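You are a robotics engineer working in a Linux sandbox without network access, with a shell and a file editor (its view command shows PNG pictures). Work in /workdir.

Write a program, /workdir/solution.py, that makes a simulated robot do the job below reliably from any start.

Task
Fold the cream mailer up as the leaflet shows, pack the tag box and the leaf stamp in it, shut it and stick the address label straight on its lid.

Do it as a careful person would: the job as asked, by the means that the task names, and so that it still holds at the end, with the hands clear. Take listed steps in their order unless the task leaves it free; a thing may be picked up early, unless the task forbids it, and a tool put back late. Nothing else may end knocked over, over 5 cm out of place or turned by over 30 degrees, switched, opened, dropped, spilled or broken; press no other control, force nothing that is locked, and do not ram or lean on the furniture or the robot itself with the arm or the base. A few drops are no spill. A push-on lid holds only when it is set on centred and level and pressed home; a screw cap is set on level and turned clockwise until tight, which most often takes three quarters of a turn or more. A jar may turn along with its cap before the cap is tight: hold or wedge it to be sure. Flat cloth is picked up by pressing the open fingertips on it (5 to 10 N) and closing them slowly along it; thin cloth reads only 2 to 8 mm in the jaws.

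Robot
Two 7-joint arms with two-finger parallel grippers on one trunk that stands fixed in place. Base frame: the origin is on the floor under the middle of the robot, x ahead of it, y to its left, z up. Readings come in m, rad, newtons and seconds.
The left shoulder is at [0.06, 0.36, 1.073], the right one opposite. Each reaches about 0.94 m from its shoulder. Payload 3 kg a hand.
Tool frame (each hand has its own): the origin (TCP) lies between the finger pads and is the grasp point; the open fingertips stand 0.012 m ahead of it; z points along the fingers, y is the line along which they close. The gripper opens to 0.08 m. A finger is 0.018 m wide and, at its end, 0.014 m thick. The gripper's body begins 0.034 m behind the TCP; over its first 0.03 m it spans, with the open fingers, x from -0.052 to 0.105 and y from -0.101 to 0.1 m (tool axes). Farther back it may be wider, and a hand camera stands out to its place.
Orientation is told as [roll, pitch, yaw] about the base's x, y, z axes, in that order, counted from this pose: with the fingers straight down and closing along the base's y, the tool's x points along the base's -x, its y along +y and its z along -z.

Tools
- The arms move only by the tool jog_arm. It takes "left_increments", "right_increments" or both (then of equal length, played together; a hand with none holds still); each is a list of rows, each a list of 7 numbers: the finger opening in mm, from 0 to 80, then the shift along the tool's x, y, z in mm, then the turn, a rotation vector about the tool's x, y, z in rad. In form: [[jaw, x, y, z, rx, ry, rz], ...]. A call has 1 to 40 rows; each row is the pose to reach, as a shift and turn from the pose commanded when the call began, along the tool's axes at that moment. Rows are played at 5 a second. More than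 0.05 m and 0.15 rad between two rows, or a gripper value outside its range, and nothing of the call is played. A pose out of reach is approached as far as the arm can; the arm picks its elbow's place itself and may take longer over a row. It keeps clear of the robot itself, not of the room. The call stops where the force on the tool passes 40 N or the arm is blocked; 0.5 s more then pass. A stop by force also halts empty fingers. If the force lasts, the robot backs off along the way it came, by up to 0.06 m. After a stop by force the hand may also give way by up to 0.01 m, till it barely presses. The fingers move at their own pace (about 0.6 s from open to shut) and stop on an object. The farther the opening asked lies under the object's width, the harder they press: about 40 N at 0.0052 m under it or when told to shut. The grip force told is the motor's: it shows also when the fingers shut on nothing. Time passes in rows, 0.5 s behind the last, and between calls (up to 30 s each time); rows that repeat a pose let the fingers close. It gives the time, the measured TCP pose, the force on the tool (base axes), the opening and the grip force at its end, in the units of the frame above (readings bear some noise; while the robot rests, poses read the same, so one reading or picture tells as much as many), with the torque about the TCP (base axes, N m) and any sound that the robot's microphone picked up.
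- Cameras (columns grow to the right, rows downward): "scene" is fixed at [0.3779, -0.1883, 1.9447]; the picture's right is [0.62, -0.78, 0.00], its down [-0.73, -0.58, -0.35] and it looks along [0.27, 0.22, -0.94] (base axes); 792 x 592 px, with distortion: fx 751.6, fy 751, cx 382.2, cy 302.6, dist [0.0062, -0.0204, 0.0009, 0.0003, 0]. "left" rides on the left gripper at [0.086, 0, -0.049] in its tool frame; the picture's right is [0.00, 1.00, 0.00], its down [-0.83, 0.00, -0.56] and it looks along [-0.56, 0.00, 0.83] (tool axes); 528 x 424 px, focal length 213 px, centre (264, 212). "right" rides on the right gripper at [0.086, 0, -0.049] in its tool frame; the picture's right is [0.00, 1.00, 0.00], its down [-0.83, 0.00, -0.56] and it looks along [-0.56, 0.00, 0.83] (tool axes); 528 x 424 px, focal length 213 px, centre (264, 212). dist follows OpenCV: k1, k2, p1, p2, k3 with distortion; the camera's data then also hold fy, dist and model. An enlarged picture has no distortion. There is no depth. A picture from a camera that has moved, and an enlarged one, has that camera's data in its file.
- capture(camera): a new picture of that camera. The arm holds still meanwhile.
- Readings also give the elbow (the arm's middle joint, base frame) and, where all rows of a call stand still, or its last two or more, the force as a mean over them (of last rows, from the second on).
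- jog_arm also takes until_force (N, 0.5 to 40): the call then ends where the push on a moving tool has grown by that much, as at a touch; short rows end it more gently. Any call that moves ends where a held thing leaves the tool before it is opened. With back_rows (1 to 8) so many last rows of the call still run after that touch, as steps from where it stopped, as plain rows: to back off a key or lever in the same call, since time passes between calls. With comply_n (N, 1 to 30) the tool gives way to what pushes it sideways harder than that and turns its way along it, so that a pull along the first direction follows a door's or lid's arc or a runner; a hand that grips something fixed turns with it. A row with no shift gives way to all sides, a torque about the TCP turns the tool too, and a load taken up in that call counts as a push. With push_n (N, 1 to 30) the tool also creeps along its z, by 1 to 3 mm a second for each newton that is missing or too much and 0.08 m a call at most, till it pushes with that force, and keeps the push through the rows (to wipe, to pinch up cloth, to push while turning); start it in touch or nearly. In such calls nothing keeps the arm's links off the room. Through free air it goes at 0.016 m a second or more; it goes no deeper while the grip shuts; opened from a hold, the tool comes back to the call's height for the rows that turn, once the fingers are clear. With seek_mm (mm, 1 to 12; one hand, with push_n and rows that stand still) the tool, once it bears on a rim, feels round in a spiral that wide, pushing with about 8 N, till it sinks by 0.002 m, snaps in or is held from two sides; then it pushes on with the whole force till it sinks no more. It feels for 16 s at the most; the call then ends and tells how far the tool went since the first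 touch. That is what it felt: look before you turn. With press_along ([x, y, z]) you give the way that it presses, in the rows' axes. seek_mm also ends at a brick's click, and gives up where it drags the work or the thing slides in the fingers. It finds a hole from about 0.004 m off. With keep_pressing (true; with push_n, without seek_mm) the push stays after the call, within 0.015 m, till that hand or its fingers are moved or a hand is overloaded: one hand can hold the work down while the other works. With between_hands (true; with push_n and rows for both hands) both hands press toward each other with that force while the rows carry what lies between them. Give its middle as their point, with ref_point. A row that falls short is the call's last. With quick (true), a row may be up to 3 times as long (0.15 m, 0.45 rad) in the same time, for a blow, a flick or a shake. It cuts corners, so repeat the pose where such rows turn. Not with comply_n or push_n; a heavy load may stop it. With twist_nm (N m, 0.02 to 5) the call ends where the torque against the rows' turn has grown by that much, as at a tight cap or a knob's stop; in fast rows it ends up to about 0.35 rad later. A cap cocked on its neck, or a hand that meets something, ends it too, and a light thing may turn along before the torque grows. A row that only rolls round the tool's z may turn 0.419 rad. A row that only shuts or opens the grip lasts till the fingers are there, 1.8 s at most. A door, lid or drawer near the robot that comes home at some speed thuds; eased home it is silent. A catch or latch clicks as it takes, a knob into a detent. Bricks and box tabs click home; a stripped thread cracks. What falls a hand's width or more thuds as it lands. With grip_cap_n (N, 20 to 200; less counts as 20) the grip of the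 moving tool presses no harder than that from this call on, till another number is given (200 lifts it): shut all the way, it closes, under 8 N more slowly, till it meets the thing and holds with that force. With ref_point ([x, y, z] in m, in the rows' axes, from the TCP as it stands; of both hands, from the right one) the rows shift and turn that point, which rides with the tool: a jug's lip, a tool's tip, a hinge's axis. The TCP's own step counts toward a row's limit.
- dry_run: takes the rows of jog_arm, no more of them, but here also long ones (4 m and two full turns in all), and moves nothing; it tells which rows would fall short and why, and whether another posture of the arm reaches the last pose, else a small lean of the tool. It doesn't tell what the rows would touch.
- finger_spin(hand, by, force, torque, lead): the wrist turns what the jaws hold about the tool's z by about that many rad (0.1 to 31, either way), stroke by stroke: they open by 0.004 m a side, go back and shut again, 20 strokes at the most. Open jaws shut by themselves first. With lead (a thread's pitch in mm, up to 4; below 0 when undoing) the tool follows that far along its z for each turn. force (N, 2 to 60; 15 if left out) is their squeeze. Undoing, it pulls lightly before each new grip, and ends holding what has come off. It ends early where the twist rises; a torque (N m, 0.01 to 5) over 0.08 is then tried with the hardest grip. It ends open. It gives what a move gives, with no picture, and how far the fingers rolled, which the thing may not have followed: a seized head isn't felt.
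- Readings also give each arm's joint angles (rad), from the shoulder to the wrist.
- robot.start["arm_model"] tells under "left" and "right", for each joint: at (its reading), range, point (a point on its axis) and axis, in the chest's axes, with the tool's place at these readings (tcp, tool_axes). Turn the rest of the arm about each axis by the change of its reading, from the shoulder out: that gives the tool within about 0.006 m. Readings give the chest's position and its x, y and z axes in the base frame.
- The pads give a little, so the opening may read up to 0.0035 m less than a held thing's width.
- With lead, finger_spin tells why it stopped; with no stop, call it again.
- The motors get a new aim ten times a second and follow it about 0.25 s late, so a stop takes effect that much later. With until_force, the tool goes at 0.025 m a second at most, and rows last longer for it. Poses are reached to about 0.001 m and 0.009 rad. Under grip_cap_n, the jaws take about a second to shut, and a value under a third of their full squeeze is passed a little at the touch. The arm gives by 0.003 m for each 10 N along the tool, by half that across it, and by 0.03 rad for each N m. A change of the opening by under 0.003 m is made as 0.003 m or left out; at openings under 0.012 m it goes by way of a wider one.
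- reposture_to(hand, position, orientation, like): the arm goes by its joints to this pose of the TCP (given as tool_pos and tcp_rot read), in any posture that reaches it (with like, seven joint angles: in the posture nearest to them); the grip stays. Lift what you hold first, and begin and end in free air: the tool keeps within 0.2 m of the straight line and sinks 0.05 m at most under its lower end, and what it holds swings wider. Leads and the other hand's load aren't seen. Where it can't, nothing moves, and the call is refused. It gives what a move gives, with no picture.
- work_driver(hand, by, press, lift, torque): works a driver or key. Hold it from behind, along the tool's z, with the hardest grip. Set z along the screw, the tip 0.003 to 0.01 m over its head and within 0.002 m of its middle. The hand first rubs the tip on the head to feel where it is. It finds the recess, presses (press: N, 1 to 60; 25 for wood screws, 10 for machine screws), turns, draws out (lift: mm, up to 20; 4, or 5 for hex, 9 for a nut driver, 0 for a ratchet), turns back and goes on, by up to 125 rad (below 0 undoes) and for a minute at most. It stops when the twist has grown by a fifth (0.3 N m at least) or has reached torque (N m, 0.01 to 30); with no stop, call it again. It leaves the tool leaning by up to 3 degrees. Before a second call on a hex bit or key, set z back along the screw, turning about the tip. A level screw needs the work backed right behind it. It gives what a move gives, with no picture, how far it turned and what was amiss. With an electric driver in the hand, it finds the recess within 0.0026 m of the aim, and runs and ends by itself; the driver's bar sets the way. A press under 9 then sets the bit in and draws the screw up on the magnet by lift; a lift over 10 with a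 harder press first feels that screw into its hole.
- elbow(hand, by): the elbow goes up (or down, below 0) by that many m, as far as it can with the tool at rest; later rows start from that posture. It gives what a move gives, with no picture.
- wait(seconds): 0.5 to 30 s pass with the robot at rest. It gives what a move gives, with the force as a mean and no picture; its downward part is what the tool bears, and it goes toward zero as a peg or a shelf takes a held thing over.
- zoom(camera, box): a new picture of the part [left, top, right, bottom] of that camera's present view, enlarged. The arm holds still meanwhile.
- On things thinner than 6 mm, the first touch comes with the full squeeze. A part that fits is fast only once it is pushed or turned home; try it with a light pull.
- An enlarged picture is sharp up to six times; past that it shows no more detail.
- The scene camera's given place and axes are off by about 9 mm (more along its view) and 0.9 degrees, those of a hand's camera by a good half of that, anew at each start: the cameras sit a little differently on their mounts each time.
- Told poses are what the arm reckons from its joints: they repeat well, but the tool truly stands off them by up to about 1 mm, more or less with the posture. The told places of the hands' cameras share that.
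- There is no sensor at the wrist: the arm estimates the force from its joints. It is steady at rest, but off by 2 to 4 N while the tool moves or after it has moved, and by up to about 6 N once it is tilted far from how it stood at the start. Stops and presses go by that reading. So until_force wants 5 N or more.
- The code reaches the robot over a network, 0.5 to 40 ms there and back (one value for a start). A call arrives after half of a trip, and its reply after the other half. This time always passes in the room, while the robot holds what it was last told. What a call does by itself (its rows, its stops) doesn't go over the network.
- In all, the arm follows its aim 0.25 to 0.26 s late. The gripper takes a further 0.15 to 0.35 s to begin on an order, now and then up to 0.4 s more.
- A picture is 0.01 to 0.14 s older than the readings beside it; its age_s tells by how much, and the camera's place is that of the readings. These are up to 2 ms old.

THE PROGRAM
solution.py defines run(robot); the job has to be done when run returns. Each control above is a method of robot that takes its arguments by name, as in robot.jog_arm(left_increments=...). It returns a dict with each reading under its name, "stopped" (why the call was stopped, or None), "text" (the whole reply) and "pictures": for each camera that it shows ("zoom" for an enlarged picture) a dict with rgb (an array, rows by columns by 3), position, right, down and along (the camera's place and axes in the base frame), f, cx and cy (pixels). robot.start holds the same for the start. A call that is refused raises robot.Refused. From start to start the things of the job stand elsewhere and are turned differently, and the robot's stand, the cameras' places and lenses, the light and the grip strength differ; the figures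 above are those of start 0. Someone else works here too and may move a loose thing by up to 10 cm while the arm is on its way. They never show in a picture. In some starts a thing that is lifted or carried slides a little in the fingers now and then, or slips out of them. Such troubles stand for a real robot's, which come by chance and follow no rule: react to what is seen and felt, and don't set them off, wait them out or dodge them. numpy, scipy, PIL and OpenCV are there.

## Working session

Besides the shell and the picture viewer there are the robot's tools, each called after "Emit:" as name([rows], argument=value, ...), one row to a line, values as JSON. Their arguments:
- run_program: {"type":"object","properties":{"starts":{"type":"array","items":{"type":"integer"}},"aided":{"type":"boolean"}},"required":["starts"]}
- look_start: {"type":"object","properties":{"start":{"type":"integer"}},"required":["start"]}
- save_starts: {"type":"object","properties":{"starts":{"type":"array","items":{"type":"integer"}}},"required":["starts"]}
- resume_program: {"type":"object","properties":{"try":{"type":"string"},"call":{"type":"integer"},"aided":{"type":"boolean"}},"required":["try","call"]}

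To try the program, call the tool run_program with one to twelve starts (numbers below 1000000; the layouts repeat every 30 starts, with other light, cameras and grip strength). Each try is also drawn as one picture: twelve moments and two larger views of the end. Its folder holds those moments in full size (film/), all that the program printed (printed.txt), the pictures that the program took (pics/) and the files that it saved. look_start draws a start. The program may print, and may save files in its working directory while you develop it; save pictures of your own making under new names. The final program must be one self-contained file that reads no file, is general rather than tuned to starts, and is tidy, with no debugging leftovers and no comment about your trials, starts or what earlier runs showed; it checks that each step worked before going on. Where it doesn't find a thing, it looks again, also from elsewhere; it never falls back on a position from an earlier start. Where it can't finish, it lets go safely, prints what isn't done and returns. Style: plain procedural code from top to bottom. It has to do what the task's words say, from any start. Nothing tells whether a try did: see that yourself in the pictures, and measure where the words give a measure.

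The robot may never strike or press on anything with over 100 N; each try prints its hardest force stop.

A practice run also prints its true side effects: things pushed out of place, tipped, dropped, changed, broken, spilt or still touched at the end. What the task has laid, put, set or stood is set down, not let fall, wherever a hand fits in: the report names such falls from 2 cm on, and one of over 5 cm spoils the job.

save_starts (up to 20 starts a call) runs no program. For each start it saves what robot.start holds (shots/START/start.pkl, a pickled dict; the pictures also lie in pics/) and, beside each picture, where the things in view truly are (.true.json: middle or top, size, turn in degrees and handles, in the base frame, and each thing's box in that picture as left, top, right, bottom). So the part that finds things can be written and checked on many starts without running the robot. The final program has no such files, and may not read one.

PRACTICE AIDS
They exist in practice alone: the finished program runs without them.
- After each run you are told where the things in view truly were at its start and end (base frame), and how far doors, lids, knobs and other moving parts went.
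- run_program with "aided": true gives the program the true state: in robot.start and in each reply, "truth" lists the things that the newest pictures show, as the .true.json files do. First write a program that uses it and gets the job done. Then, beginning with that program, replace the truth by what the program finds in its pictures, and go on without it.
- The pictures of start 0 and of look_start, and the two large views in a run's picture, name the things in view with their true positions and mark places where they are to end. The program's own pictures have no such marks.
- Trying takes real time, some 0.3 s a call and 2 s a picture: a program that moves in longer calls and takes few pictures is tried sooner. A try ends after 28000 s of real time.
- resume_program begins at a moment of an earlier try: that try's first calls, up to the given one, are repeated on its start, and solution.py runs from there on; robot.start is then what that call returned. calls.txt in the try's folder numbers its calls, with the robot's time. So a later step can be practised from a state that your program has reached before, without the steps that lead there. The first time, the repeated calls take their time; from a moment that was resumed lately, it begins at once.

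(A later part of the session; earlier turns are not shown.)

Emit:
run_program(starts=[0,33,43,46,47,56,59,61], aided=true)

```text
start 0: the program ran to its end; ended at 448 s after 287 calls; force stops 1, the hardest at 40 N; side effects: none; picture: runs/056_start0/film.png
truly, at the start (base frame, m): cream mailer middle [0.639, 0.223, 0.741], turned -91.0 degrees; tag box middle [0.802, -0.265, 0.757], turned 175.0 degrees; cream mailer inside top [0.643, 0.223, 0.743], turned -91.0 degrees; leaf stamp middle [0.811, -0.166, 0.758], turned 89.0 degrees; address label middle [0.676, -0.203, 0.824], turned 85.0 degrees; cream mailer front wall middle [0.551, 0.225, 0.741], turned to 0.0 degrees (shut 90.0, open 0.0); cream mailer left front ear middle [0.554, 0.341, 0.741], turned to -0.0 degrees (shut 90.0, open 0.0); cream mailer left outer wall middle [0.642, 0.346, 0.741], turned to -0.0 degrees (shut 90.0, open 0.0); cream mailer right front ear middle [0.549, 0.109, 0.741], turned to -0.0 degrees (shut 90.0, open 0.0); cream mailer left wall top middle [0.643, 0.379, 0.741], turned to 0.0 degrees (shut 90.0, open 0.0); cream mailer right outer wall middle [0.636, 0.1, 0.741], turned to -0.0 degrees (shut 90.0, open 0.0); cream mailer left inner wall middle [0.643, 0.411, 0.741], turned to 0.0 degrees (shut 90.0, open 0.0); cream mailer back wall middle [0.727, 0.221, 0.741], turned to -0.0 degrees (shut 90.0, open 0.0); cream mailer left back ear middle [0.729, 0.337, 0.741], turned to 0.0 degrees (shut 90.0, open 0.0); cream mailer right wall top middle [0.635, 0.067, 0.741], turned to 0.0 degrees (shut 90.0, open 0.0); cream mailer right back ear middle [0.723, 0.105, 0.741], turned to 0.0 degrees (shut 90.0, open 0.0)
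truly, at the end (base frame, m): cream mailer middle [0.594, 0.214, 0.742], turned -90.0 degrees; tag box middle [0.802, -0.265, 0.757], turned 175.0 degrees; cream mailer inside top [0.598, 0.214, 0.743], turned -90.0 degrees; leaf stamp middle [0.811, -0.166, 0.758], turned 89.0 degrees; address label middle [0.676, -0.203, 0.824], turned 85.0 degrees; cream mailer left back ear middle [0.681, 0.304, 0.768], turned to 90.4 degrees (shut 90.0, open 0.0); cream mailer left lid wing middle [0.771, 0.318, 0.742], turned to 0.2 degrees (shut 90.0, open 0.0); cream mailer back wall middle [0.683, 0.214, 0.742], turned to -0.0 degrees (shut 90.0, open 0.0); cream mailer lid middle [0.769, 0.214, 0.741], turned to 0.0 degrees (shut 90.0, open 0.0); cream mailer left front ear middle [0.555, 0.304, 0.774], turned to 90.7 degrees (shut 90.0, open 0.0); cream mailer left outer wall middle [0.594, 0.337, 0.742], turned to 0.0 degrees (shut 90.0, open 0.0); cream mailer left inner wall middle [0.594, 0.396, 0.76], turned to 38.9 degrees (shut 90.0, open 0.0); cream mailer left wall top middle [0.594, 0.37, 0.742], turned to 0.2 degrees (shut 90.0, open 0.0); cream mailer right back ear middle [0.681, 0.125, 0.768], turned to 90.4 degrees (shut 90.0, open 0.0); cream mailer tuck flap middle [0.853, 0.214, 0.742], turned to 0.1 degrees (shut 90.0, open 0.0); cream mailer front wall middle [0.529, 0.214, 0.77], turned to 79.1 degrees (shut 90.0, open 0.0)
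truly, parts that move: cream mailer front wall turns from 90 (shut) to 0 (open) degrees: 0 at the start, 0 to 136.4 on the way, 79.1 at the end; cream mailer left front ear turns from 90 (shut) to 0 (open) degrees: -0 at the start, -4.8 to 152.7 on the way, 90.7 at the end; cream mailer left outer wall turns from 90 (shut) to 0 (open) degrees: -0 at the start, -0.1 to 0.9 on the way, 0 at the end; cream mailer right front ear turns from 90 (shut) to 0 (open) degrees: -0 at the start, -4.8 to 155.7 on the way, 92.5 at the end; cream mailer left wall top turns from 90 (shut) to 0 (open) degrees: 0 at the start, 0 to 5.6 on the way, 0.2 at the end; cream mailer right outer wall turns from 90 (shut) to 0 (open) degrees: -0 at the start, -0.1 to 0.6 on the way, 0 at the end; cream mailer left inner wall turns from 90 (shut) to 0 (open) degrees: 0 at the start, 0 to 72.8 on the way, 38.9 at the end; cream mailer back wall turns from 90 (shut) to 0 (open) degrees: -0 at the start, -0.1 to 0.5 on the way, -0 at the end
Stopped: the back ear is not in the fingers. Not done: raise the back wall and lock the left side; lock the right side; pack the tag box; pack the leaf stamp; fold the tuck flap; fold the left wing; fold the right wing; shut the lid; stick the label on

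start 33: the program ran to its end; ended at 540 s after 335 calls; force stops 3, the hardest at 40 N; side effects: none; picture: runs/056_start33/film.png
truly, at the start (base frame, m): cream mailer middle [0.48, 0.143, 0.741], turned -106.0 degrees; tag box middle [0.489, -0.227, 0.757], turned -6.0 degrees; cream mailer inside top [0.484, 0.142, 0.743], turned -106.0 degrees; leaf stamp middle [0.479, -0.326, 0.758], turned -92.0 degrees; address label middle [0.614, -0.289, 0.824], turned -96.0 degrees; cream mailer left outer wall middle [0.514, 0.262, 0.741], turned to -0.0 degrees (shut 90.0, open 0.0); cream mailer back wall middle [0.566, 0.119, 0.741], turned to -0.0 degrees (shut 90.0, open 0.0); cream mailer left back ear middle [0.596, 0.231, 0.741], turned to 0.0 degrees (shut 90.0, open 0.0); cream mailer left wall top middle [0.524, 0.293, 0.741], turned to 0.0 degrees (shut 90.0, open 0.0); brown project board middle [0.578, -0.286, 0.744], turned -96.0 degrees; cream mailer front wall middle [0.396, 0.168, 0.741], turned to 0.0 degrees (shut 90.0, open 0.0); label feeder middle [0.664, -0.294, 0.786], turned -96.0 degrees; cream mailer left front ear middle [0.429, 0.279, 0.741], turned to -0.0 degrees (shut 90.0, open 0.0); cream mailer left inner wall middle [0.532, 0.324, 0.741], turned to 0.0 degrees (shut 90.0, open 0.0); cream mailer left lid wing middle [0.679, 0.194, 0.741], turned to 0.0 degrees (shut 90.0, open 0.0); cream mailer lid middle [0.649, 0.095, 0.741], turned to -0.0 degrees (shut 90.0, open 0.0)
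truly, at the end (base frame, m): cream mailer middle [0.494, 0.129, 0.773], turned -97.0 degrees; tag box middle [0.489, -0.227, 0.757], turned -6.0 degrees; cream mailer inside top [0.498, 0.129, 0.772], turned -97.0 degrees; leaf stamp middle [0.479, -0.326, 0.758], turned -92.0 degrees; address label middle [0.614, -0.289, 0.824], turned -96.0 degrees; cream mailer right inner wall middle [0.483, -0.051, 0.79], turned to 40.9 degrees (shut 90.0, open 0.0); cream mailer left inner wall middle [0.526, 0.308, 0.79], turned to 40.5 degrees (shut 90.0, open 0.0); cream mailer left front ear middle [0.491, 0.22, 0.817], turned to 90.4 degrees (shut 90.0, open 0.0); cream mailer right front ear middle [0.47, 0.042, 0.817], turned to 90.8 degrees (shut 90.0, open 0.0); cream mailer left wall top middle [0.513, 0.284, 0.773], turned to 0.3 degrees (shut 90.0, open 0.0); cream mailer right wall top middle [0.476, -0.025, 0.773], turned to 0.5 degrees (shut 90.0, open 0.0); felt pad middle [0.527, 0.513, 0.764], turned -90.0 degrees; cream mailer left outer wall middle [0.509, 0.252, 0.773], turned to 0.4 degrees (shut 90.0, open 0.0); cream mailer right outer wall middle [0.48, 0.007, 0.773], turned to -0.0 degrees (shut 90.0, open 0.0); red leaf blotter middle [0.625, 0.513, 0.764], turned -90.0 degrees; cream mailer front wall middle [0.458, 0.134, 0.83], turned to 86.1 degrees (shut 90.0, open 0.0)
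truly, parts that move: cream mailer left outer wall turns from 90 (shut) to 0 (open) degrees: -0 at the start, -0.1 to 0.4 on the way, 0.4 at the end; cream mailer back wall turns from 90 (shut) to 0 (open) degrees: -0 at the start, -0 to 75 on the way, 32.3 at the end; cream mailer left back ear turns from 90 (shut) to 0 (open) degrees: 0 at the start, 0 to 153.7 on the way, 91.5 at the end; cream mailer left wall top turns from 90 (shut) to 0 (open) degrees: 0 at the start, 0 to 3.5 on the way, 0.3 at the end; cream mailer front wall turns from 90 (shut) to 0 (open) degrees: 0 at the start, 0 to 145.1 on the way, 86.1 at the end; cream mailer left front ear turns from 90 (shut) to 0 (open) degrees: -0 at the start, -24.6 to 153.8 on the way, 90.4 at the end; cream mailer left inner wall turns from 90 (shut) to 0 (open) degrees: 0 at the start, 0 to 75.2 on the way, 40.5 at the end; cream mailer left lid wing turns from 90 (shut) to 0 (open) degrees: 0 at the start, 0 to 0.1 on the way, 0.1 at the end
Stopped: the mailer is not to be seen. Not done: raise the back wall and lock the left side; lock the right side; pack the tag box; pack the leaf stamp; fold the tuck flap; fold the left wing; fold the right wing; shut the lid; stick the label on

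start 43: the program ran to its end; ended at 901 s after 555 calls; force stops 3, the hardest at 42 N; side effects: none; picture: runs/056_start43/film.png
truly, at the start (base frame, m): cream mailer middle [0.559, 0.347, 0.741], turned -98.0 degrees; tag box middle [0.496, -0.03, 0.757], turned -5.0 degrees; cream mailer inside top [0.563, 0.346, 0.743], turned -98.0 degrees; leaf stamp middle [0.488, -0.13, 0.758], turned -91.0 degrees; address label middle [0.622, -0.09, 0.824], turned -95.0 degrees; cream mailer left outer wall middle [0.576, 0.469, 0.741], turned to -0.0 degrees (shut 90.0, open 0.0); cream mailer left front ear middle [0.489, 0.474, 0.741], turned to -0.0 degrees (shut 90.0, open 0.0); cream mailer left wall top middle [0.581, 0.501, 0.741], turned to 0.0 degrees (shut 90.0, open 0.0); cream mailer front wall middle [0.472, 0.359, 0.741], turned to 0.0 degrees (shut 90.0, open 0.0); cream mailer left back ear middle [0.661, 0.45, 0.741], turned to 0.0 degrees (shut 90.0, open 0.0); cream mailer left inner wall middle [0.585, 0.533, 0.741], turned to 0.0 degrees (shut 90.0, open 0.0); cream mailer back wall middle [0.647, 0.335, 0.741], turned to -0.0 degrees (shut 90.0, open 0.0); cream mailer right outer wall middle [0.542, 0.225, 0.741], turned to -0.0 degrees (shut 90.0, open 0.0); cream mailer left lid wing middle [0.748, 0.425, 0.741], turned to 0.0 degrees (shut 90.0, open 0.0); brown project board middle [0.586, -0.087, 0.744], turned -95.0 degrees; cream mailer right front ear middle [0.456, 0.244, 0.741], turned to -0.0 degrees (shut 90.0, open 0.0)
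truly, at the end (base frame, m): cream mailer middle [0.524, 0.22, 0.741], turned -91.0 degrees; address label middle [0.527, 0.203, 0.8], turned -90.0 degrees; cream mailer right wall top middle [0.523, 0.13, 0.801], turned to 86.5 degrees (shut 90.0, open 0.0); brown project board middle [0.587, -0.087, 0.744], turned -95.0 degrees; cream mailer left wall top middle [0.525, 0.31, 0.801], turned to 77.7 degrees (shut 90.0, open 0.0); cream mailer right front ear middle [0.49, 0.13, 0.77], turned to 89.5 degrees (shut 90.0, open 0.0); cream mailer right outer wall middle [0.523, 0.126, 0.771], turned to 89.5 degrees (shut 90.0, open 0.0); cream mailer left front ear middle [0.492, 0.31, 0.77], turned to 89.5 degrees (shut 90.0, open 0.0); cream mailer left outer wall middle [0.525, 0.313, 0.771], turned to 89.7 degrees (shut 90.0, open 0.0); cream mailer right inner wall middle [0.523, 0.134, 0.772], turned to 92.8 degrees (shut 90.0, open 0.0); cream mailer right lid wing middle [0.524, 0.138, 0.776], turned to 91.3 degrees (shut 90.0, open 0.0); cream mailer left inner wall middle [0.525, 0.306, 0.773], turned to 101.5 degrees (shut 90.0, open 0.0); cream mailer left lid wing middle [0.526, 0.301, 0.776], turned to 91.4 degrees (shut 90.0, open 0.0); label feeder middle [0.681, -0.091, 0.786], turned -100.0 degrees; felt pad middle [0.577, 0.713, 0.764], turned -90.0 degrees; cream mailer lid middle [0.525, 0.22, 0.798], turned to 91.5 degrees (shut 90.0, open 0.0)
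truly, parts that move: cream mailer left outer wall turns from 90 (shut) to 0 (open) degrees: -0 at the start, -0.1 to 90.5 on the way, 89.7 at the end; cream mailer left front ear turns from 90 (shut) to 0 (open) degrees: -0 at the start, -27.7 to 151.8 on the way, 89.5 at the end; cream mailer left wall top turns from 90 (shut) to 0 (open) degrees: 0 at the start, -1 to 79.7 on the way, 77.7 at the end; cream mailer front wall turns from 90 (shut) to 0 (open) degrees: 0 at the start, 0 to 146.2 on the way, 89.4 at the end; cream mailer left back ear turns from 90 (shut) to 0 (open) degrees: 0 at the start, 0 to 153.3 on the way, 89.5 at the end; cream mailer left inner wall turns from 90 (shut) to 0 (open) degrees: 0 at the start, 0 to 127.5 on the way, 101.5 at the end; cream mailer back wall turns from 90 (shut) to 0 (open) degrees: -0 at the start, -0 to 91.3 on the way, 90.8 at the end; cream mailer right outer wall turns from 90 (shut) to 0 (open) degrees: -0 at the start, -0.1 to 90.5 on the way, 89.5 at the end

start 46: the program ran to its end; ended at 691 s after 425 calls; force stops 12, the hardest at 47 N; side effects: none; picture: runs/056_start46/film.png
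truly, at the start (base frame, m): cream mailer middle [0.573, 0.319, 0.741], turned -91.0 degrees; tag box middle [0.61, -0.032, 0.757], turned -2.0 degrees; cream mailer inside top [0.577, 0.319, 0.743], turned -91.0 degrees; leaf stamp middle [0.606, -0.132, 0.758], turned -88.0 degrees; address label middle [0.738, -0.087, 0.824], turned -92.0 degrees; cream mailer left outer wall middle [0.576, 0.442, 0.741], turned to -0.0 degrees (shut 90.0, open 0.0); cream mailer left front ear middle [0.489, 0.437, 0.741], turned to -0.0 degrees (shut 90.0, open 0.0); cream mailer left wall top middle [0.577, 0.475, 0.741], turned to 0.0 degrees (shut 90.0, open 0.0); cream mailer front wall middle [0.485, 0.321, 0.741], turned to 0.0 degrees (shut 90.0, open 0.0); cream mailer left inner wall middle [0.577, 0.507, 0.741], turned to 0.0 degrees (shut 90.0, open 0.0); cream mailer left back ear middle [0.663, 0.434, 0.741], turned to 0.0 degrees (shut 90.0, open 0.0); cream mailer back wall middle [0.662, 0.317, 0.741], turned to -0.0 degrees (shut 90.0, open 0.0); brown project board middle [0.703, -0.085, 0.744], turned -92.0 degrees; label feeder middle [0.788, -0.089, 0.786], turned -92.0 degrees; cream mailer right front ear middle [0.484, 0.205, 0.741], turned to -0.0 degrees (shut 90.0, open 0.0); cream mailer right outer wall middle [0.571, 0.196, 0.741], turned to -0.0 degrees (shut 90.0, open 0.0)
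truly, at the end (base frame, m): cream mailer middle [0.554, 0.284, 0.741], turned -91.0 degrees; tag box middle [0.61, -0.032, 0.757], turned -2.0 degrees; cream mailer inside top [0.558, 0.284, 0.743], turned -91.0 degrees; leaf stamp middle [0.606, -0.132, 0.758], turned -88.0 degrees; address label middle [0.738, -0.087, 0.824], turned -92.0 degrees; cream mailer left lid wing middle [0.616, 0.386, 0.859], turned to 0.0 degrees (shut 90.0, open 0.0); cream mailer right lid wing middle [0.612, 0.179, 0.859], turned to -0.2 degrees (shut 90.0, open 0.0); cream mailer right inner wall middle [0.551, 0.147, 0.785], turned to 72.7 degrees (shut 90.0, open 0.0); cream mailer left wall top middle [0.556, 0.374, 0.801], turned to 87.4 degrees (shut 90.0, open 0.0); cream mailer right wall top middle [0.551, 0.131, 0.759], turned to 39.6 degrees (shut 90.0, open 0.0); cream mailer tuck flap middle [0.615, 0.283, 0.941], turned to -0.0 degrees (shut 90.0, open 0.0); cream mailer left front ear middle [0.523, 0.375, 0.77], turned to 89.5 degrees (shut 90.0, open 0.0); cream mailer left outer wall middle [0.556, 0.377, 0.771], turned to 89.5 degrees (shut 90.0, open 0.0); cream mailer left inner wall middle [0.556, 0.37, 0.772], turned to 91.9 degrees (shut 90.0, open 0.0); cream mailer right front ear middle [0.519, 0.192, 0.77], turned to 83.2 degrees (shut 90.0, open 0.0); cream mailer left back ear middle [0.589, 0.373, 0.77], turned to 89.5 degrees (shut 90.0, open 0.0)
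truly, parts that move: cream mailer left outer wall turns from 90 (shut) to 0 (open) degrees: -0 at the start, -0.1 to 90.5 on the way, 89.5 at the end; cream mailer left front ear turns from 90 (shut) to 0 (open) degrees: -0 at the start, -27.9 to 150.6 on the way, 89.5 at the end; cream mailer left wall top turns from 90 (shut) to 0 (open) degrees: 0 at the start, -1.2 to 89.7 on the way, 87.4 at the end; cream mailer front wall turns from 90 (shut) to 0 (open) degrees: 0 at the start, -0.1 to 146.9 on the way, 89.8 at the end; cream mailer left inner wall turns from 90 (shut) to 0 (open) degrees: 0 at the start, 0 to 127.3 on the way, 91.9 at the end; cream mailer left back ear turns from 90 (shut) to 0 (open) degrees: 0 at the start, 0 to 153.4 on the way, 89.5 at the end; cream mailer back wall turns from 90 (shut) to 0 (open) degrees: -0 at the start, -0 to 89.6 on the way, 89.5 at the end; cream mailer right front ear turns from 90 (shut) to 0 (open) degrees: -0 at the start, -27.9 to 152 on the way, 83.2 at the end
Stopped: the mailer is not to be seen. Not done: lock the right side; pack the tag box; pack the leaf stamp; fold the tuck flap; fold the left wing; fold the right wing; shut the lid; stick the label on

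start 47: the program ran to its end; ended at 565 s after 352 calls; force stops 3, the hardest at 40 N; side effects: none; picture: runs/056_start47/film.png
truly, at the start (base frame, m): cream mailer middle [0.658, 0.192, 0.741], turned -64.0 degrees; tag box middle [0.632, -0.18, 0.757], turned 1.0 degrees; cream mailer inside top [0.662, 0.193, 0.743], turned -64.0 degrees; leaf stamp middle [0.633, -0.28, 0.758], turned -85.0 degrees; address label middle [0.763, -0.229, 0.824], turned -89.0 degrees; cream mailer left front ear middle [0.528, 0.257, 0.741], turned to -0.0 degrees (shut 90.0, open 0.0); cream mailer front wall middle [0.579, 0.153, 0.741], turned to 0.0 degrees (shut 90.0, open 0.0); cream mailer left outer wall middle [0.604, 0.302, 0.741], turned to -0.0 degrees (shut 90.0, open 0.0); cream mailer left wall top middle [0.589, 0.332, 0.741], turned to 0.0 degrees (shut 90.0, open 0.0); cream mailer left inner wall middle [0.575, 0.361, 0.741], turned to 0.0 degrees (shut 90.0, open 0.0); brown project board middle [0.727, -0.229, 0.744], turned -89.0 degrees; cream mailer right front ear middle [0.631, 0.049, 0.741], turned to -0.0 degrees (shut 90.0, open 0.0); cream mailer left back ear middle [0.685, 0.334, 0.741], turned to 0.0 degrees (shut 90.0, open 0.0); cream mailer back wall middle [0.738, 0.231, 0.741], turned to -0.0 degrees (shut 90.0, open 0.0); label feeder middle [0.813, -0.228, 0.786], turned -89.0 degrees; cream mailer right outer wall middle [0.712, 0.081, 0.741], turned to -0.0 degrees (shut 90.0, open 0.0)
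truly, at the end (base frame, m): cream mailer middle [0.59, 0.178, 0.741], turned -90.0 degrees; tag box middle [0.632, -0.18, 0.757], turned 1.0 degrees; cream mailer inside top [0.594, 0.178, 0.743], turned -90.0 degrees; leaf stamp middle [0.633, -0.28, 0.758], turned -85.0 degrees; address label middle [0.763, -0.229, 0.824], turned -89.0 degrees; cream mailer left back ear middle [0.677, 0.267, 0.768], turned to 90.6 degrees (shut 90.0, open 0.0); cream mailer left lid wing middle [0.766, 0.282, 0.742], turned to 0.2 degrees (shut 90.0, open 0.0); cream mailer back wall middle [0.678, 0.178, 0.741], turned to -0.0 degrees (shut 90.0, open 0.0); cream mailer lid middle [0.765, 0.178, 0.741], turned to 0.0 degrees (shut 90.0, open 0.0); cream mailer left front ear middle [0.55, 0.268, 0.775], turned to 90.1 degrees (shut 90.0, open 0.0); cream mailer left outer wall middle [0.59, 0.301, 0.742], turned to 0.0 degrees (shut 90.0, open 0.0); cream mailer left inner wall middle [0.59, 0.359, 0.76], turned to 40.1 degrees (shut 90.0, open 0.0); cream mailer left wall top middle [0.59, 0.334, 0.742], turned to 0.3 degrees (shut 90.0, open 0.0); cream mailer right back ear middle [0.677, 0.088, 0.768], turned to 90.1 degrees (shut 90.0, open 0.0); cream mailer tuck flap middle [0.848, 0.178, 0.742], turned to 0.1 degrees (shut 90.0, open 0.0); cream mailer front wall middle [0.525, 0.178, 0.77], turned to 77.6 degrees (shut 90.0, open 0.0)
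truly, parts that move: cream mailer left front ear turns from 90 (shut) to 0 (open) degrees: -0 at the start, -3.2 to 151.6 on the way, 90.1 at the end; cream mailer front wall turns from 90 (shut) to 0 (open) degrees: 0 at the start, -0.1 to 135.1 on the way, 77.6 at the end; cream mailer left outer wall turns from 90 (shut) to 0 (open) degrees: -0 at the start, -0.1 to 0.8 on the way, 0 at the end; cream mailer left wall top turns from 90 (shut) to 0 (open) degrees: 0 at the start, 0 to 4.9 on the way, 0.3 at the end; cream mailer left inner wall turns from 90 (shut) to 0 (open) degrees: 0 at the start, 0 to 74.7 on the way, 40.1 at the end; cream mailer right front ear turns from 90 (shut) to 0 (open) degrees: -0 at the start, -3.2 to 152.1 on the way, 90.3 at the end; cream mailer left back ear turns from 90 (shut) to 0 (open) degrees: 0 at the start, 0 to 154.8 on the way, 90.6 at the end; cream mailer back wall turns from 90 (shut) to 0 (open) degrees: -0 at the start, -0.2 to 0.4 on the way, -0 at the end
Stopped: the back ear is not in the fingers. Not done: raise the back wall and lock the left side; lock the right side; pack the tag box; pack the leaf stamp; fold the tuck flap; fold the left wing; fold the right wing; shut the lid; stick the label on

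start 56: the program ran to its end; ended at 950 s after 598 calls; force stops 4, the hardest at 44 N; side effects: none; picture: runs/056_start56/film.png
truly, at the start (base frame, m): cream mailer middle [0.454, 0.276, 0.741], turned -77.0 degrees; tag box middle [0.515, -0.066, 0.757], turned 0.0 degrees; cream mailer inside top [0.458, 0.277, 0.743], turned -77.0 degrees; leaf stamp middle [0.514, -0.166, 0.758], turned -86.0 degrees; address label middle [0.645, -0.117, 0.824], turned -90.0 degrees; label feeder middle [0.695, -0.117, 0.786], turned -90.0 degrees; brown project board middle [0.609, -0.117, 0.744], turned -90.0 degrees; cream mailer back wall middle [0.541, 0.295, 0.741], turned to -0.0 degrees (shut 90.0, open 0.0); cream mailer front wall middle [0.368, 0.257, 0.741], turned to -0.0 degrees (shut 90.0, open 0.0); cream mailer right outer wall middle [0.481, 0.156, 0.741], turned to -0.0 degrees (shut 90.0, open 0.0); cream mailer right back ear middle [0.565, 0.181, 0.741], turned to 0.0 degrees (shut 90.0, open 0.0); cream mailer left outer wall middle [0.428, 0.396, 0.741], turned to -0.0 degrees (shut 90.0, open 0.0); cream mailer left back ear middle [0.514, 0.408, 0.741], turned to 0.0 degrees (shut 90.0, open 0.0); cream mailer right wall top middle [0.488, 0.124, 0.741], turned to 0.0 degrees (shut 90.0, open 0.0); cream mailer lid middle [0.626, 0.314, 0.741], turned to -0.0 degrees (shut 90.0, open 0.0); cream mailer right front ear middle [0.394, 0.143, 0.741], turned to -0.0 degrees (shut 90.0, open 0.0)
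truly, at the end (base frame, m): cream mailer middle [0.521, 0.18, 0.741], turned -91.0 degrees; address label middle [0.522, 0.166, 0.8], turned -90.0 degrees; cream mailer right wall top middle [0.52, 0.09, 0.801], turned to 86.4 degrees (shut 90.0, open 0.0); cream mailer left wall top middle [0.522, 0.27, 0.801], turned to 86.4 degrees (shut 90.0, open 0.0); cream mailer right front ear middle [0.486, 0.091, 0.77], turned to 89.5 degrees (shut 90.0, open 0.0); brown project board middle [0.609, -0.117, 0.744], turned -90.0 degrees; cream mailer right outer wall middle [0.519, 0.087, 0.771], turned to 89.5 degrees (shut 90.0, open 0.0); cream mailer left front ear middle [0.489, 0.271, 0.77], turned to 89.5 degrees (shut 90.0, open 0.0); cream mailer left outer wall middle [0.522, 0.274, 0.771], turned to 89.5 degrees (shut 90.0, open 0.0); cream mailer right inner wall middle [0.52, 0.094, 0.772], turned to 92.9 degrees (shut 90.0, open 0.0); cream mailer right lid wing middle [0.52, 0.099, 0.776], turned to 92.4 degrees (shut 90.0, open 0.0); cream mailer left inner wall middle [0.522, 0.267, 0.772], turned to 92.9 degrees (shut 90.0, open 0.0); cream mailer left lid wing middle [0.522, 0.261, 0.776], turned to 92.0 degrees (shut 90.0, open 0.0); felt pad middle [0.527, 0.663, 0.764], turned -90.0 degrees; label feeder middle [0.698, -0.115, 0.786], turned -93.0 degrees; cream mailer lid middle [0.521, 0.18, 0.798], turned to 91.5 degrees (shut 90.0, open 0.0)
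truly, parts that move: cream mailer back wall turns from 90 (shut) to 0 (open) degrees: -0 at the start, -0 to 91.3 on the way, 90.8 at the end; cream mailer front wall turns from 90 (shut) to 0 (open) degrees: -0 at the start, -0 to 145.4 on the way, 89.4 at the end; cream mailer right outer wall turns from 90 (shut) to 0 (open) degrees: -0 at the start, -0.1 to 90.5 on the way, 89.5 at the end; cream mailer right back ear turns from 90 (shut) to 0 (open) degrees: 0 at the start, 0 to 151.8 on the way, 89.5 at the end; cream mailer left outer wall turns from 90 (shut) to 0 (open) degrees: -0 at the start, -0.1 to 90.5 on the way, 89.5 at the end; cream mailer left back ear turns from 90 (shut) to 0 (open) degrees: 0 at the start, 0 to 153.3 on the way, 89.5 at the end; cream mailer right wall top turns from 90 (shut) to 0 (open) degrees: 0 at the start, 0 to 89.3 on the way, 86.4 at the end; cream mailer lid turns from 90 (shut) to 0 (open) degrees: -0 at the start, -2.8 to 91.5 on the way, 91.5 at the end

start 59: the program ran to its end; ended at 256 s after 188 calls; force stops 0; side effects: none; picture: runs/056_start59/film.png
truly, at the start (base frame, m): cream mailer middle [0.652, 0.299, 0.741], turned -60.0 degrees; tag box middle [0.614, -0.077, 0.757], turned -4.0 degrees; cream mailer inside top [0.656, 0.301, 0.743], turned -60.0 degrees; leaf stamp middle [0.607, -0.176, 0.758], turned -90.0 degrees; address label middle [0.741, -0.136, 0.824], turned -94.0 degrees; brown project board middle [0.705, -0.133, 0.744], turned -94.0 degrees; label feeder middle [0.791, -0.139, 0.786], turned -94.0 degrees; cream mailer left front ear middle [0.519, 0.357, 0.741], turned to -0.0 degrees (shut 90.0, open 0.0); cream mailer front wall middle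 [0.576, 0.255, 0.741], turned to 0.0 degrees (shut 90.0, open 0.0); cream mailer left outer wall middle [0.591, 0.406, 0.741], turned to -0.0 degrees (shut 90.0, open 0.0); cream mailer left wall top middle [0.575, 0.435, 0.741], turned to 0.0 degrees (shut 90.0, open 0.0); cream mailer left inner wall middle [0.559, 0.463, 0.741], turned to 0.0 degrees (shut 90.0, open 0.0); cream mailer right front ear middle [0.635, 0.155, 0.741], turned to -0.0 degrees (shut 90.0, open 0.0); cream mailer left back ear middle [0.67, 0.444, 0.741], turned to 0.0 degrees (shut 90.0, open 0.0); cream mailer right inner wall middle [0.746, 0.136, 0.741], turned to 0.0 degrees (shut 90.0, open 0.0); cream mailer back wall middle [0.729, 0.344, 0.741], turned to -0.0 degrees (shut 90.0, open 0.0)
truly, at the end (base frame, m): cream mailer middle [0.582, 0.235, 0.742], turned -88.0 degrees; tag box middle [0.614, -0.077, 0.757], turned -4.0 degrees; cream mailer inside top [0.586, 0.236, 0.743], turned -88.0 degrees; leaf stamp middle [0.607, -0.176, 0.758], turned -90.0 degrees; address label middle [0.741, -0.136, 0.824], turned -94.0 degrees; cream mailer right inner wall middle [0.587, 0.047, 0.742], turned to -0.0 degrees (shut 90.0, open 0.0); cream mailer left inner wall middle [0.576, 0.423, 0.742], turned to -0.0 degrees (shut 90.0, open 0.0); cream mailer right wall top middle [0.586, 0.08, 0.742], turned to 0.4 degrees (shut 90.0, open 0.0); cream mailer left wall top middle [0.577, 0.391, 0.742], turned to 0.6 degrees (shut 90.0, open 0.0); cream mailer right front ear middle [0.498, 0.117, 0.742], turned to 0.0 degrees (shut 90.0, open 0.0); cream mailer left front ear middle [0.491, 0.349, 0.742], turned to 0.1 degrees (shut 90.0, open 0.0); cream mailer right outer wall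 middle [0.585, 0.112, 0.742], turned to -0.0 degrees (shut 90.0, open 0.0); cream mailer left outer wall middle [0.578, 0.358, 0.742], turned to 0.0 degrees (shut 90.0, open 0.0); brown project board middle [0.705, -0.133, 0.744], turned -94.0 degrees; felt pad middle [0.677, 0.663, 0.764], turned -90.0 degrees; cream mailer right back ear middle [0.672, 0.122, 0.742], turned to 0.0 degrees (shut 90.0, open 0.0)
truly, parts that move: cream mailer left front ear turns from 90 (shut) to 0 (open) degrees: -0 at the start, -0 to 0.1 on the way, 0.1 at the end; cream mailer front wall turns from 90 (shut) to 0 (open) degrees: 0 at the start, 0 to 0 on the way, 0 at the end; cream mailer left outer wall turns from 90 (shut) to 0 (open) degrees: -0 at the start, -0.1 to -0 on the way, 0 at the end; cream mailer left wall top turns from 90 (shut) to 0 (open) degrees: 0 at the start, 0 to 0.6 on the way, 0.6 at the end; cream mailer left inner wall turns from 90 (shut) to 0 (open) degrees: 0 at the start, 0 to 0 on the way, -0 at the end; cream mailer right front ear turns from 90 (shut) to 0 (open) degrees: -0 at the start, -0 to -0 on the way, 0 at the end; cream mailer left back ear turns from 90 (shut) to 0 (open) degrees: 0 at the start, 0 to 0.1 on the way, 0.1 at the end; cream mailer right inner wall turns from 90 (shut) to 0 (open) degrees: 0 at the start, 0 to 0 on the way, -0 at the end
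Stopped: the pictures of the blank do not agree. Not done: measure it; crease its left side; crease its right side; stand the front wall up; fold the right front ear in; fold the left front ear in; raise the back wall and lock the left side; lock the right side; pack the tag box; pack the leaf stamp; fold the tuck flap; fold the left wing; fold the right wing; shut the lid; stick the label on

start 61: the program ran to its end; ended at 1190 s after 769 calls; force stops 8, the hardest at 45 N; side effects: none; picture: runs/056_start61/film.png
truly, at the start (base frame, m): cream mailer middle [0.6, 0.258, 0.741], turned -109.0 degrees; tag box middle [0.619, -0.143, 0.757], turned 2.0 degrees; cream mailer inside top [0.604, 0.257, 0.743], turned -109.0 degrees; leaf stamp middle [0.622, -0.243, 0.758], turned -84.0 degrees; address label middle [0.751, -0.189, 0.824], turned -88.0 degrees; cream mailer front wall middle [0.517, 0.287, 0.741], turned to 0.0 degrees (shut 90.0, open 0.0); cream mailer back wall middle [0.684, 0.228, 0.741], turned to -0.0 degrees (shut 90.0, open 0.0); cream mailer right outer wall middle [0.559, 0.142, 0.741], turned to -0.0 degrees (shut 90.0, open 0.0); cream mailer left outer wall middle [0.641, 0.374, 0.741], turned to -0.0 degrees (shut 90.0, open 0.0); cream mailer right front ear middle [0.479, 0.178, 0.741], turned to -0.0 degrees (shut 90.0, open 0.0); cream mailer left front ear middle [0.557, 0.397, 0.741], turned to -0.0 degrees (shut 90.0, open 0.0); cream mailer right back ear middle [0.644, 0.12, 0.741], turned to 0.0 degrees (shut 90.0, open 0.0); cream mailer right wall top middle [0.548, 0.111, 0.741], turned to 0.0 degrees (shut 90.0, open 0.0); cream mailer left back ear middle [0.721, 0.338, 0.741], turned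 to 0.0 degrees (shut 90.0, open 0.0); cream mailer left wall top middle [0.652, 0.405, 0.741], turned to 0.0 degrees (shut 90.0, open 0.0); cream mailer right inner wall middle [0.537, 0.081, 0.741], turned to 0.0 degrees (shut 90.0, open 0.0)
truly, at the end (base frame, m): cream mailer middle [0.531, 0.122, 0.741], turned -88.0 degrees; address label middle [0.534, 0.107, 0.8], turned -87.0 degrees; cream mailer right wall top middle [0.534, 0.032, 0.801], turned to 86.8 degrees (shut 90.0, open 0.0); cream mailer left wall top middle [0.528, 0.212, 0.801], turned to 75.4 degrees (shut 90.0, open 0.0); cream mailer right outer wall middle [0.534, 0.029, 0.771], turned to 89.5 degrees (shut 90.0, open 0.0); cream mailer left front ear middle [0.495, 0.211, 0.77], turned to 89.5 degrees (shut 90.0, open 0.0); cream mailer left outer wall middle [0.528, 0.215, 0.771], turned to 89.7 degrees (shut 90.0, open 0.0); cream mailer right inner wall middle [0.534, 0.036, 0.772], turned to 92.5 degrees (shut 90.0, open 0.0); cream mailer right lid wing middle [0.534, 0.04, 0.776], turned to 90.8 degrees (shut 90.0, open 0.0); cream mailer left inner wall middle [0.528, 0.208, 0.773], turned to 103.7 degrees (shut 90.0, open 0.0); cream mailer left lid wing middle [0.529, 0.203, 0.776], turned to 92.7 degrees (shut 90.0, open 0.0); brown project board middle [0.715, -0.19, 0.744], turned -88.0 degrees; cream mailer lid middle [0.532, 0.122, 0.798], turned to 91.5 degrees (shut 90.0, open 0.0); cream mailer front wall middle [0.472, 0.12, 0.771], turned to 89.4 degrees (shut 90.0, open 0.0); cream mailer tuck flap middle [0.475, 0.12, 0.77], turned to 88.0 degrees (shut 90.0, open 0.0); felt pad middle [0.627, 0.613, 0.764], turned -90.0 degrees
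truly, parts that move: cream mailer front wall turns from 90 (shut) to 0 (open) degrees: 0 at the start, -0.1 to 139 on the way, 89.4 at the end; cream mailer back wall turns from 90 (shut) to 0 (open) degrees: -0 at the start, -0.1 to 91.3 on the way, 90.8 at the end; cream mailer right outer wall turns from 90 (shut) to 0 (open) degrees: -0 at the start, -0.1 to 90.5 on the way, 89.5 at the end; cream mailer left outer wall turns from 90 (shut) to 0 (open) degrees: -0 at the start, -0.1 to 90.9 on the way, 89.7 at the end; cream mailer right front ear turns from 90 (shut) to 0 (open) degrees: -0 at the start, -10 to 152.3 on the way, 89.5 at the end; cream mailer left front ear turns from 90 (shut) to 0 (open) degrees: -0 at the start, -10 to 150.8 on the way, 89.5 at the end; cream mailer right back ear turns from 90 (shut) to 0 (open) degrees: 0 at the start, 0 to 151.8 on the way, 89.5 at the end; cream mailer right wall top turns from 90 (shut) to 0 (open) degrees: 0 at the start, -0.3 to 89.8 on the way, 86.8 at the end
```

```bash
cd /workdir; ls runs | tail -12; wc -l dev/*.py *.py 2>/dev/null; cat dev/lg.sh; cat dev/mk.sh
```

```text
053_start2
053_start29
054_start29
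055_start29
056_start0
056_start33
056_start43
056_start46
056_start47
056_start56
056_start59
056_start61
    25 dev/aid.py
    73 dev/aided.py
    62 dev/aided_053.py
    85 dev/debug.py
   652 dev/fold.py
   503 dev/fold_053.py
   407 dev/fold_old.py
    33 dev/kin.py
    49 dev/lib0.py
    15 dev/looks.py
   109 dev/model.py
     5 dev/model_dev.py
    41 dev/model_old.py
    14 dev/mont.py
   223 dev/motion.py
    50 dev/off.py
    23 dev/resid.py
   252 dev/see.py
    46 dev/stub.py
    15 dev/tv.py
    19 dev/vis.py
  1427 solution.py
  4128 total
#!/bin/bash
# the telling lines of a run's log (default: newest run)
cd /workdir; d=${1:-$(ls -d runs/*|tail -1)}; echo "$d $(date +%T)"
grep -E "^[a-z#=!]|stopped|reach|GAP(-|[0-4]( |$))|floor|heard" $d/log.txt | sed -E 's/ (Lbe|Lfe|Rbe|Rfe)=(89|9[0-3])//g; s/ [LR][iot]=(8[5-9]|9[0-4])//g; s/; the commanded pose.*//; s/ hand out of reach, approached as far as the arm can/ SHORT/; s/ tilt 0//; s/ z0//; s/  +/ /g' | cut -c1-190; cat $d/printed.txt
#!/bin/bash
# usage: mk.sh            -> whole program with logging and shadow checks
#        mk.sh - <<EOF body of run() EOF
cd /workdir; { cat dev/motion.py dev/model.py dev/see.py dev/fold.py dev/kin.py dev/debug.py dev/aided.py; if [ "$1" = - ]; then echo; echo; echo "def run(robot):"; echo "    begin(robot)"; sed 's/^/    /'; fi; } > solution.py; python3 -m py_compile solution.py
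```

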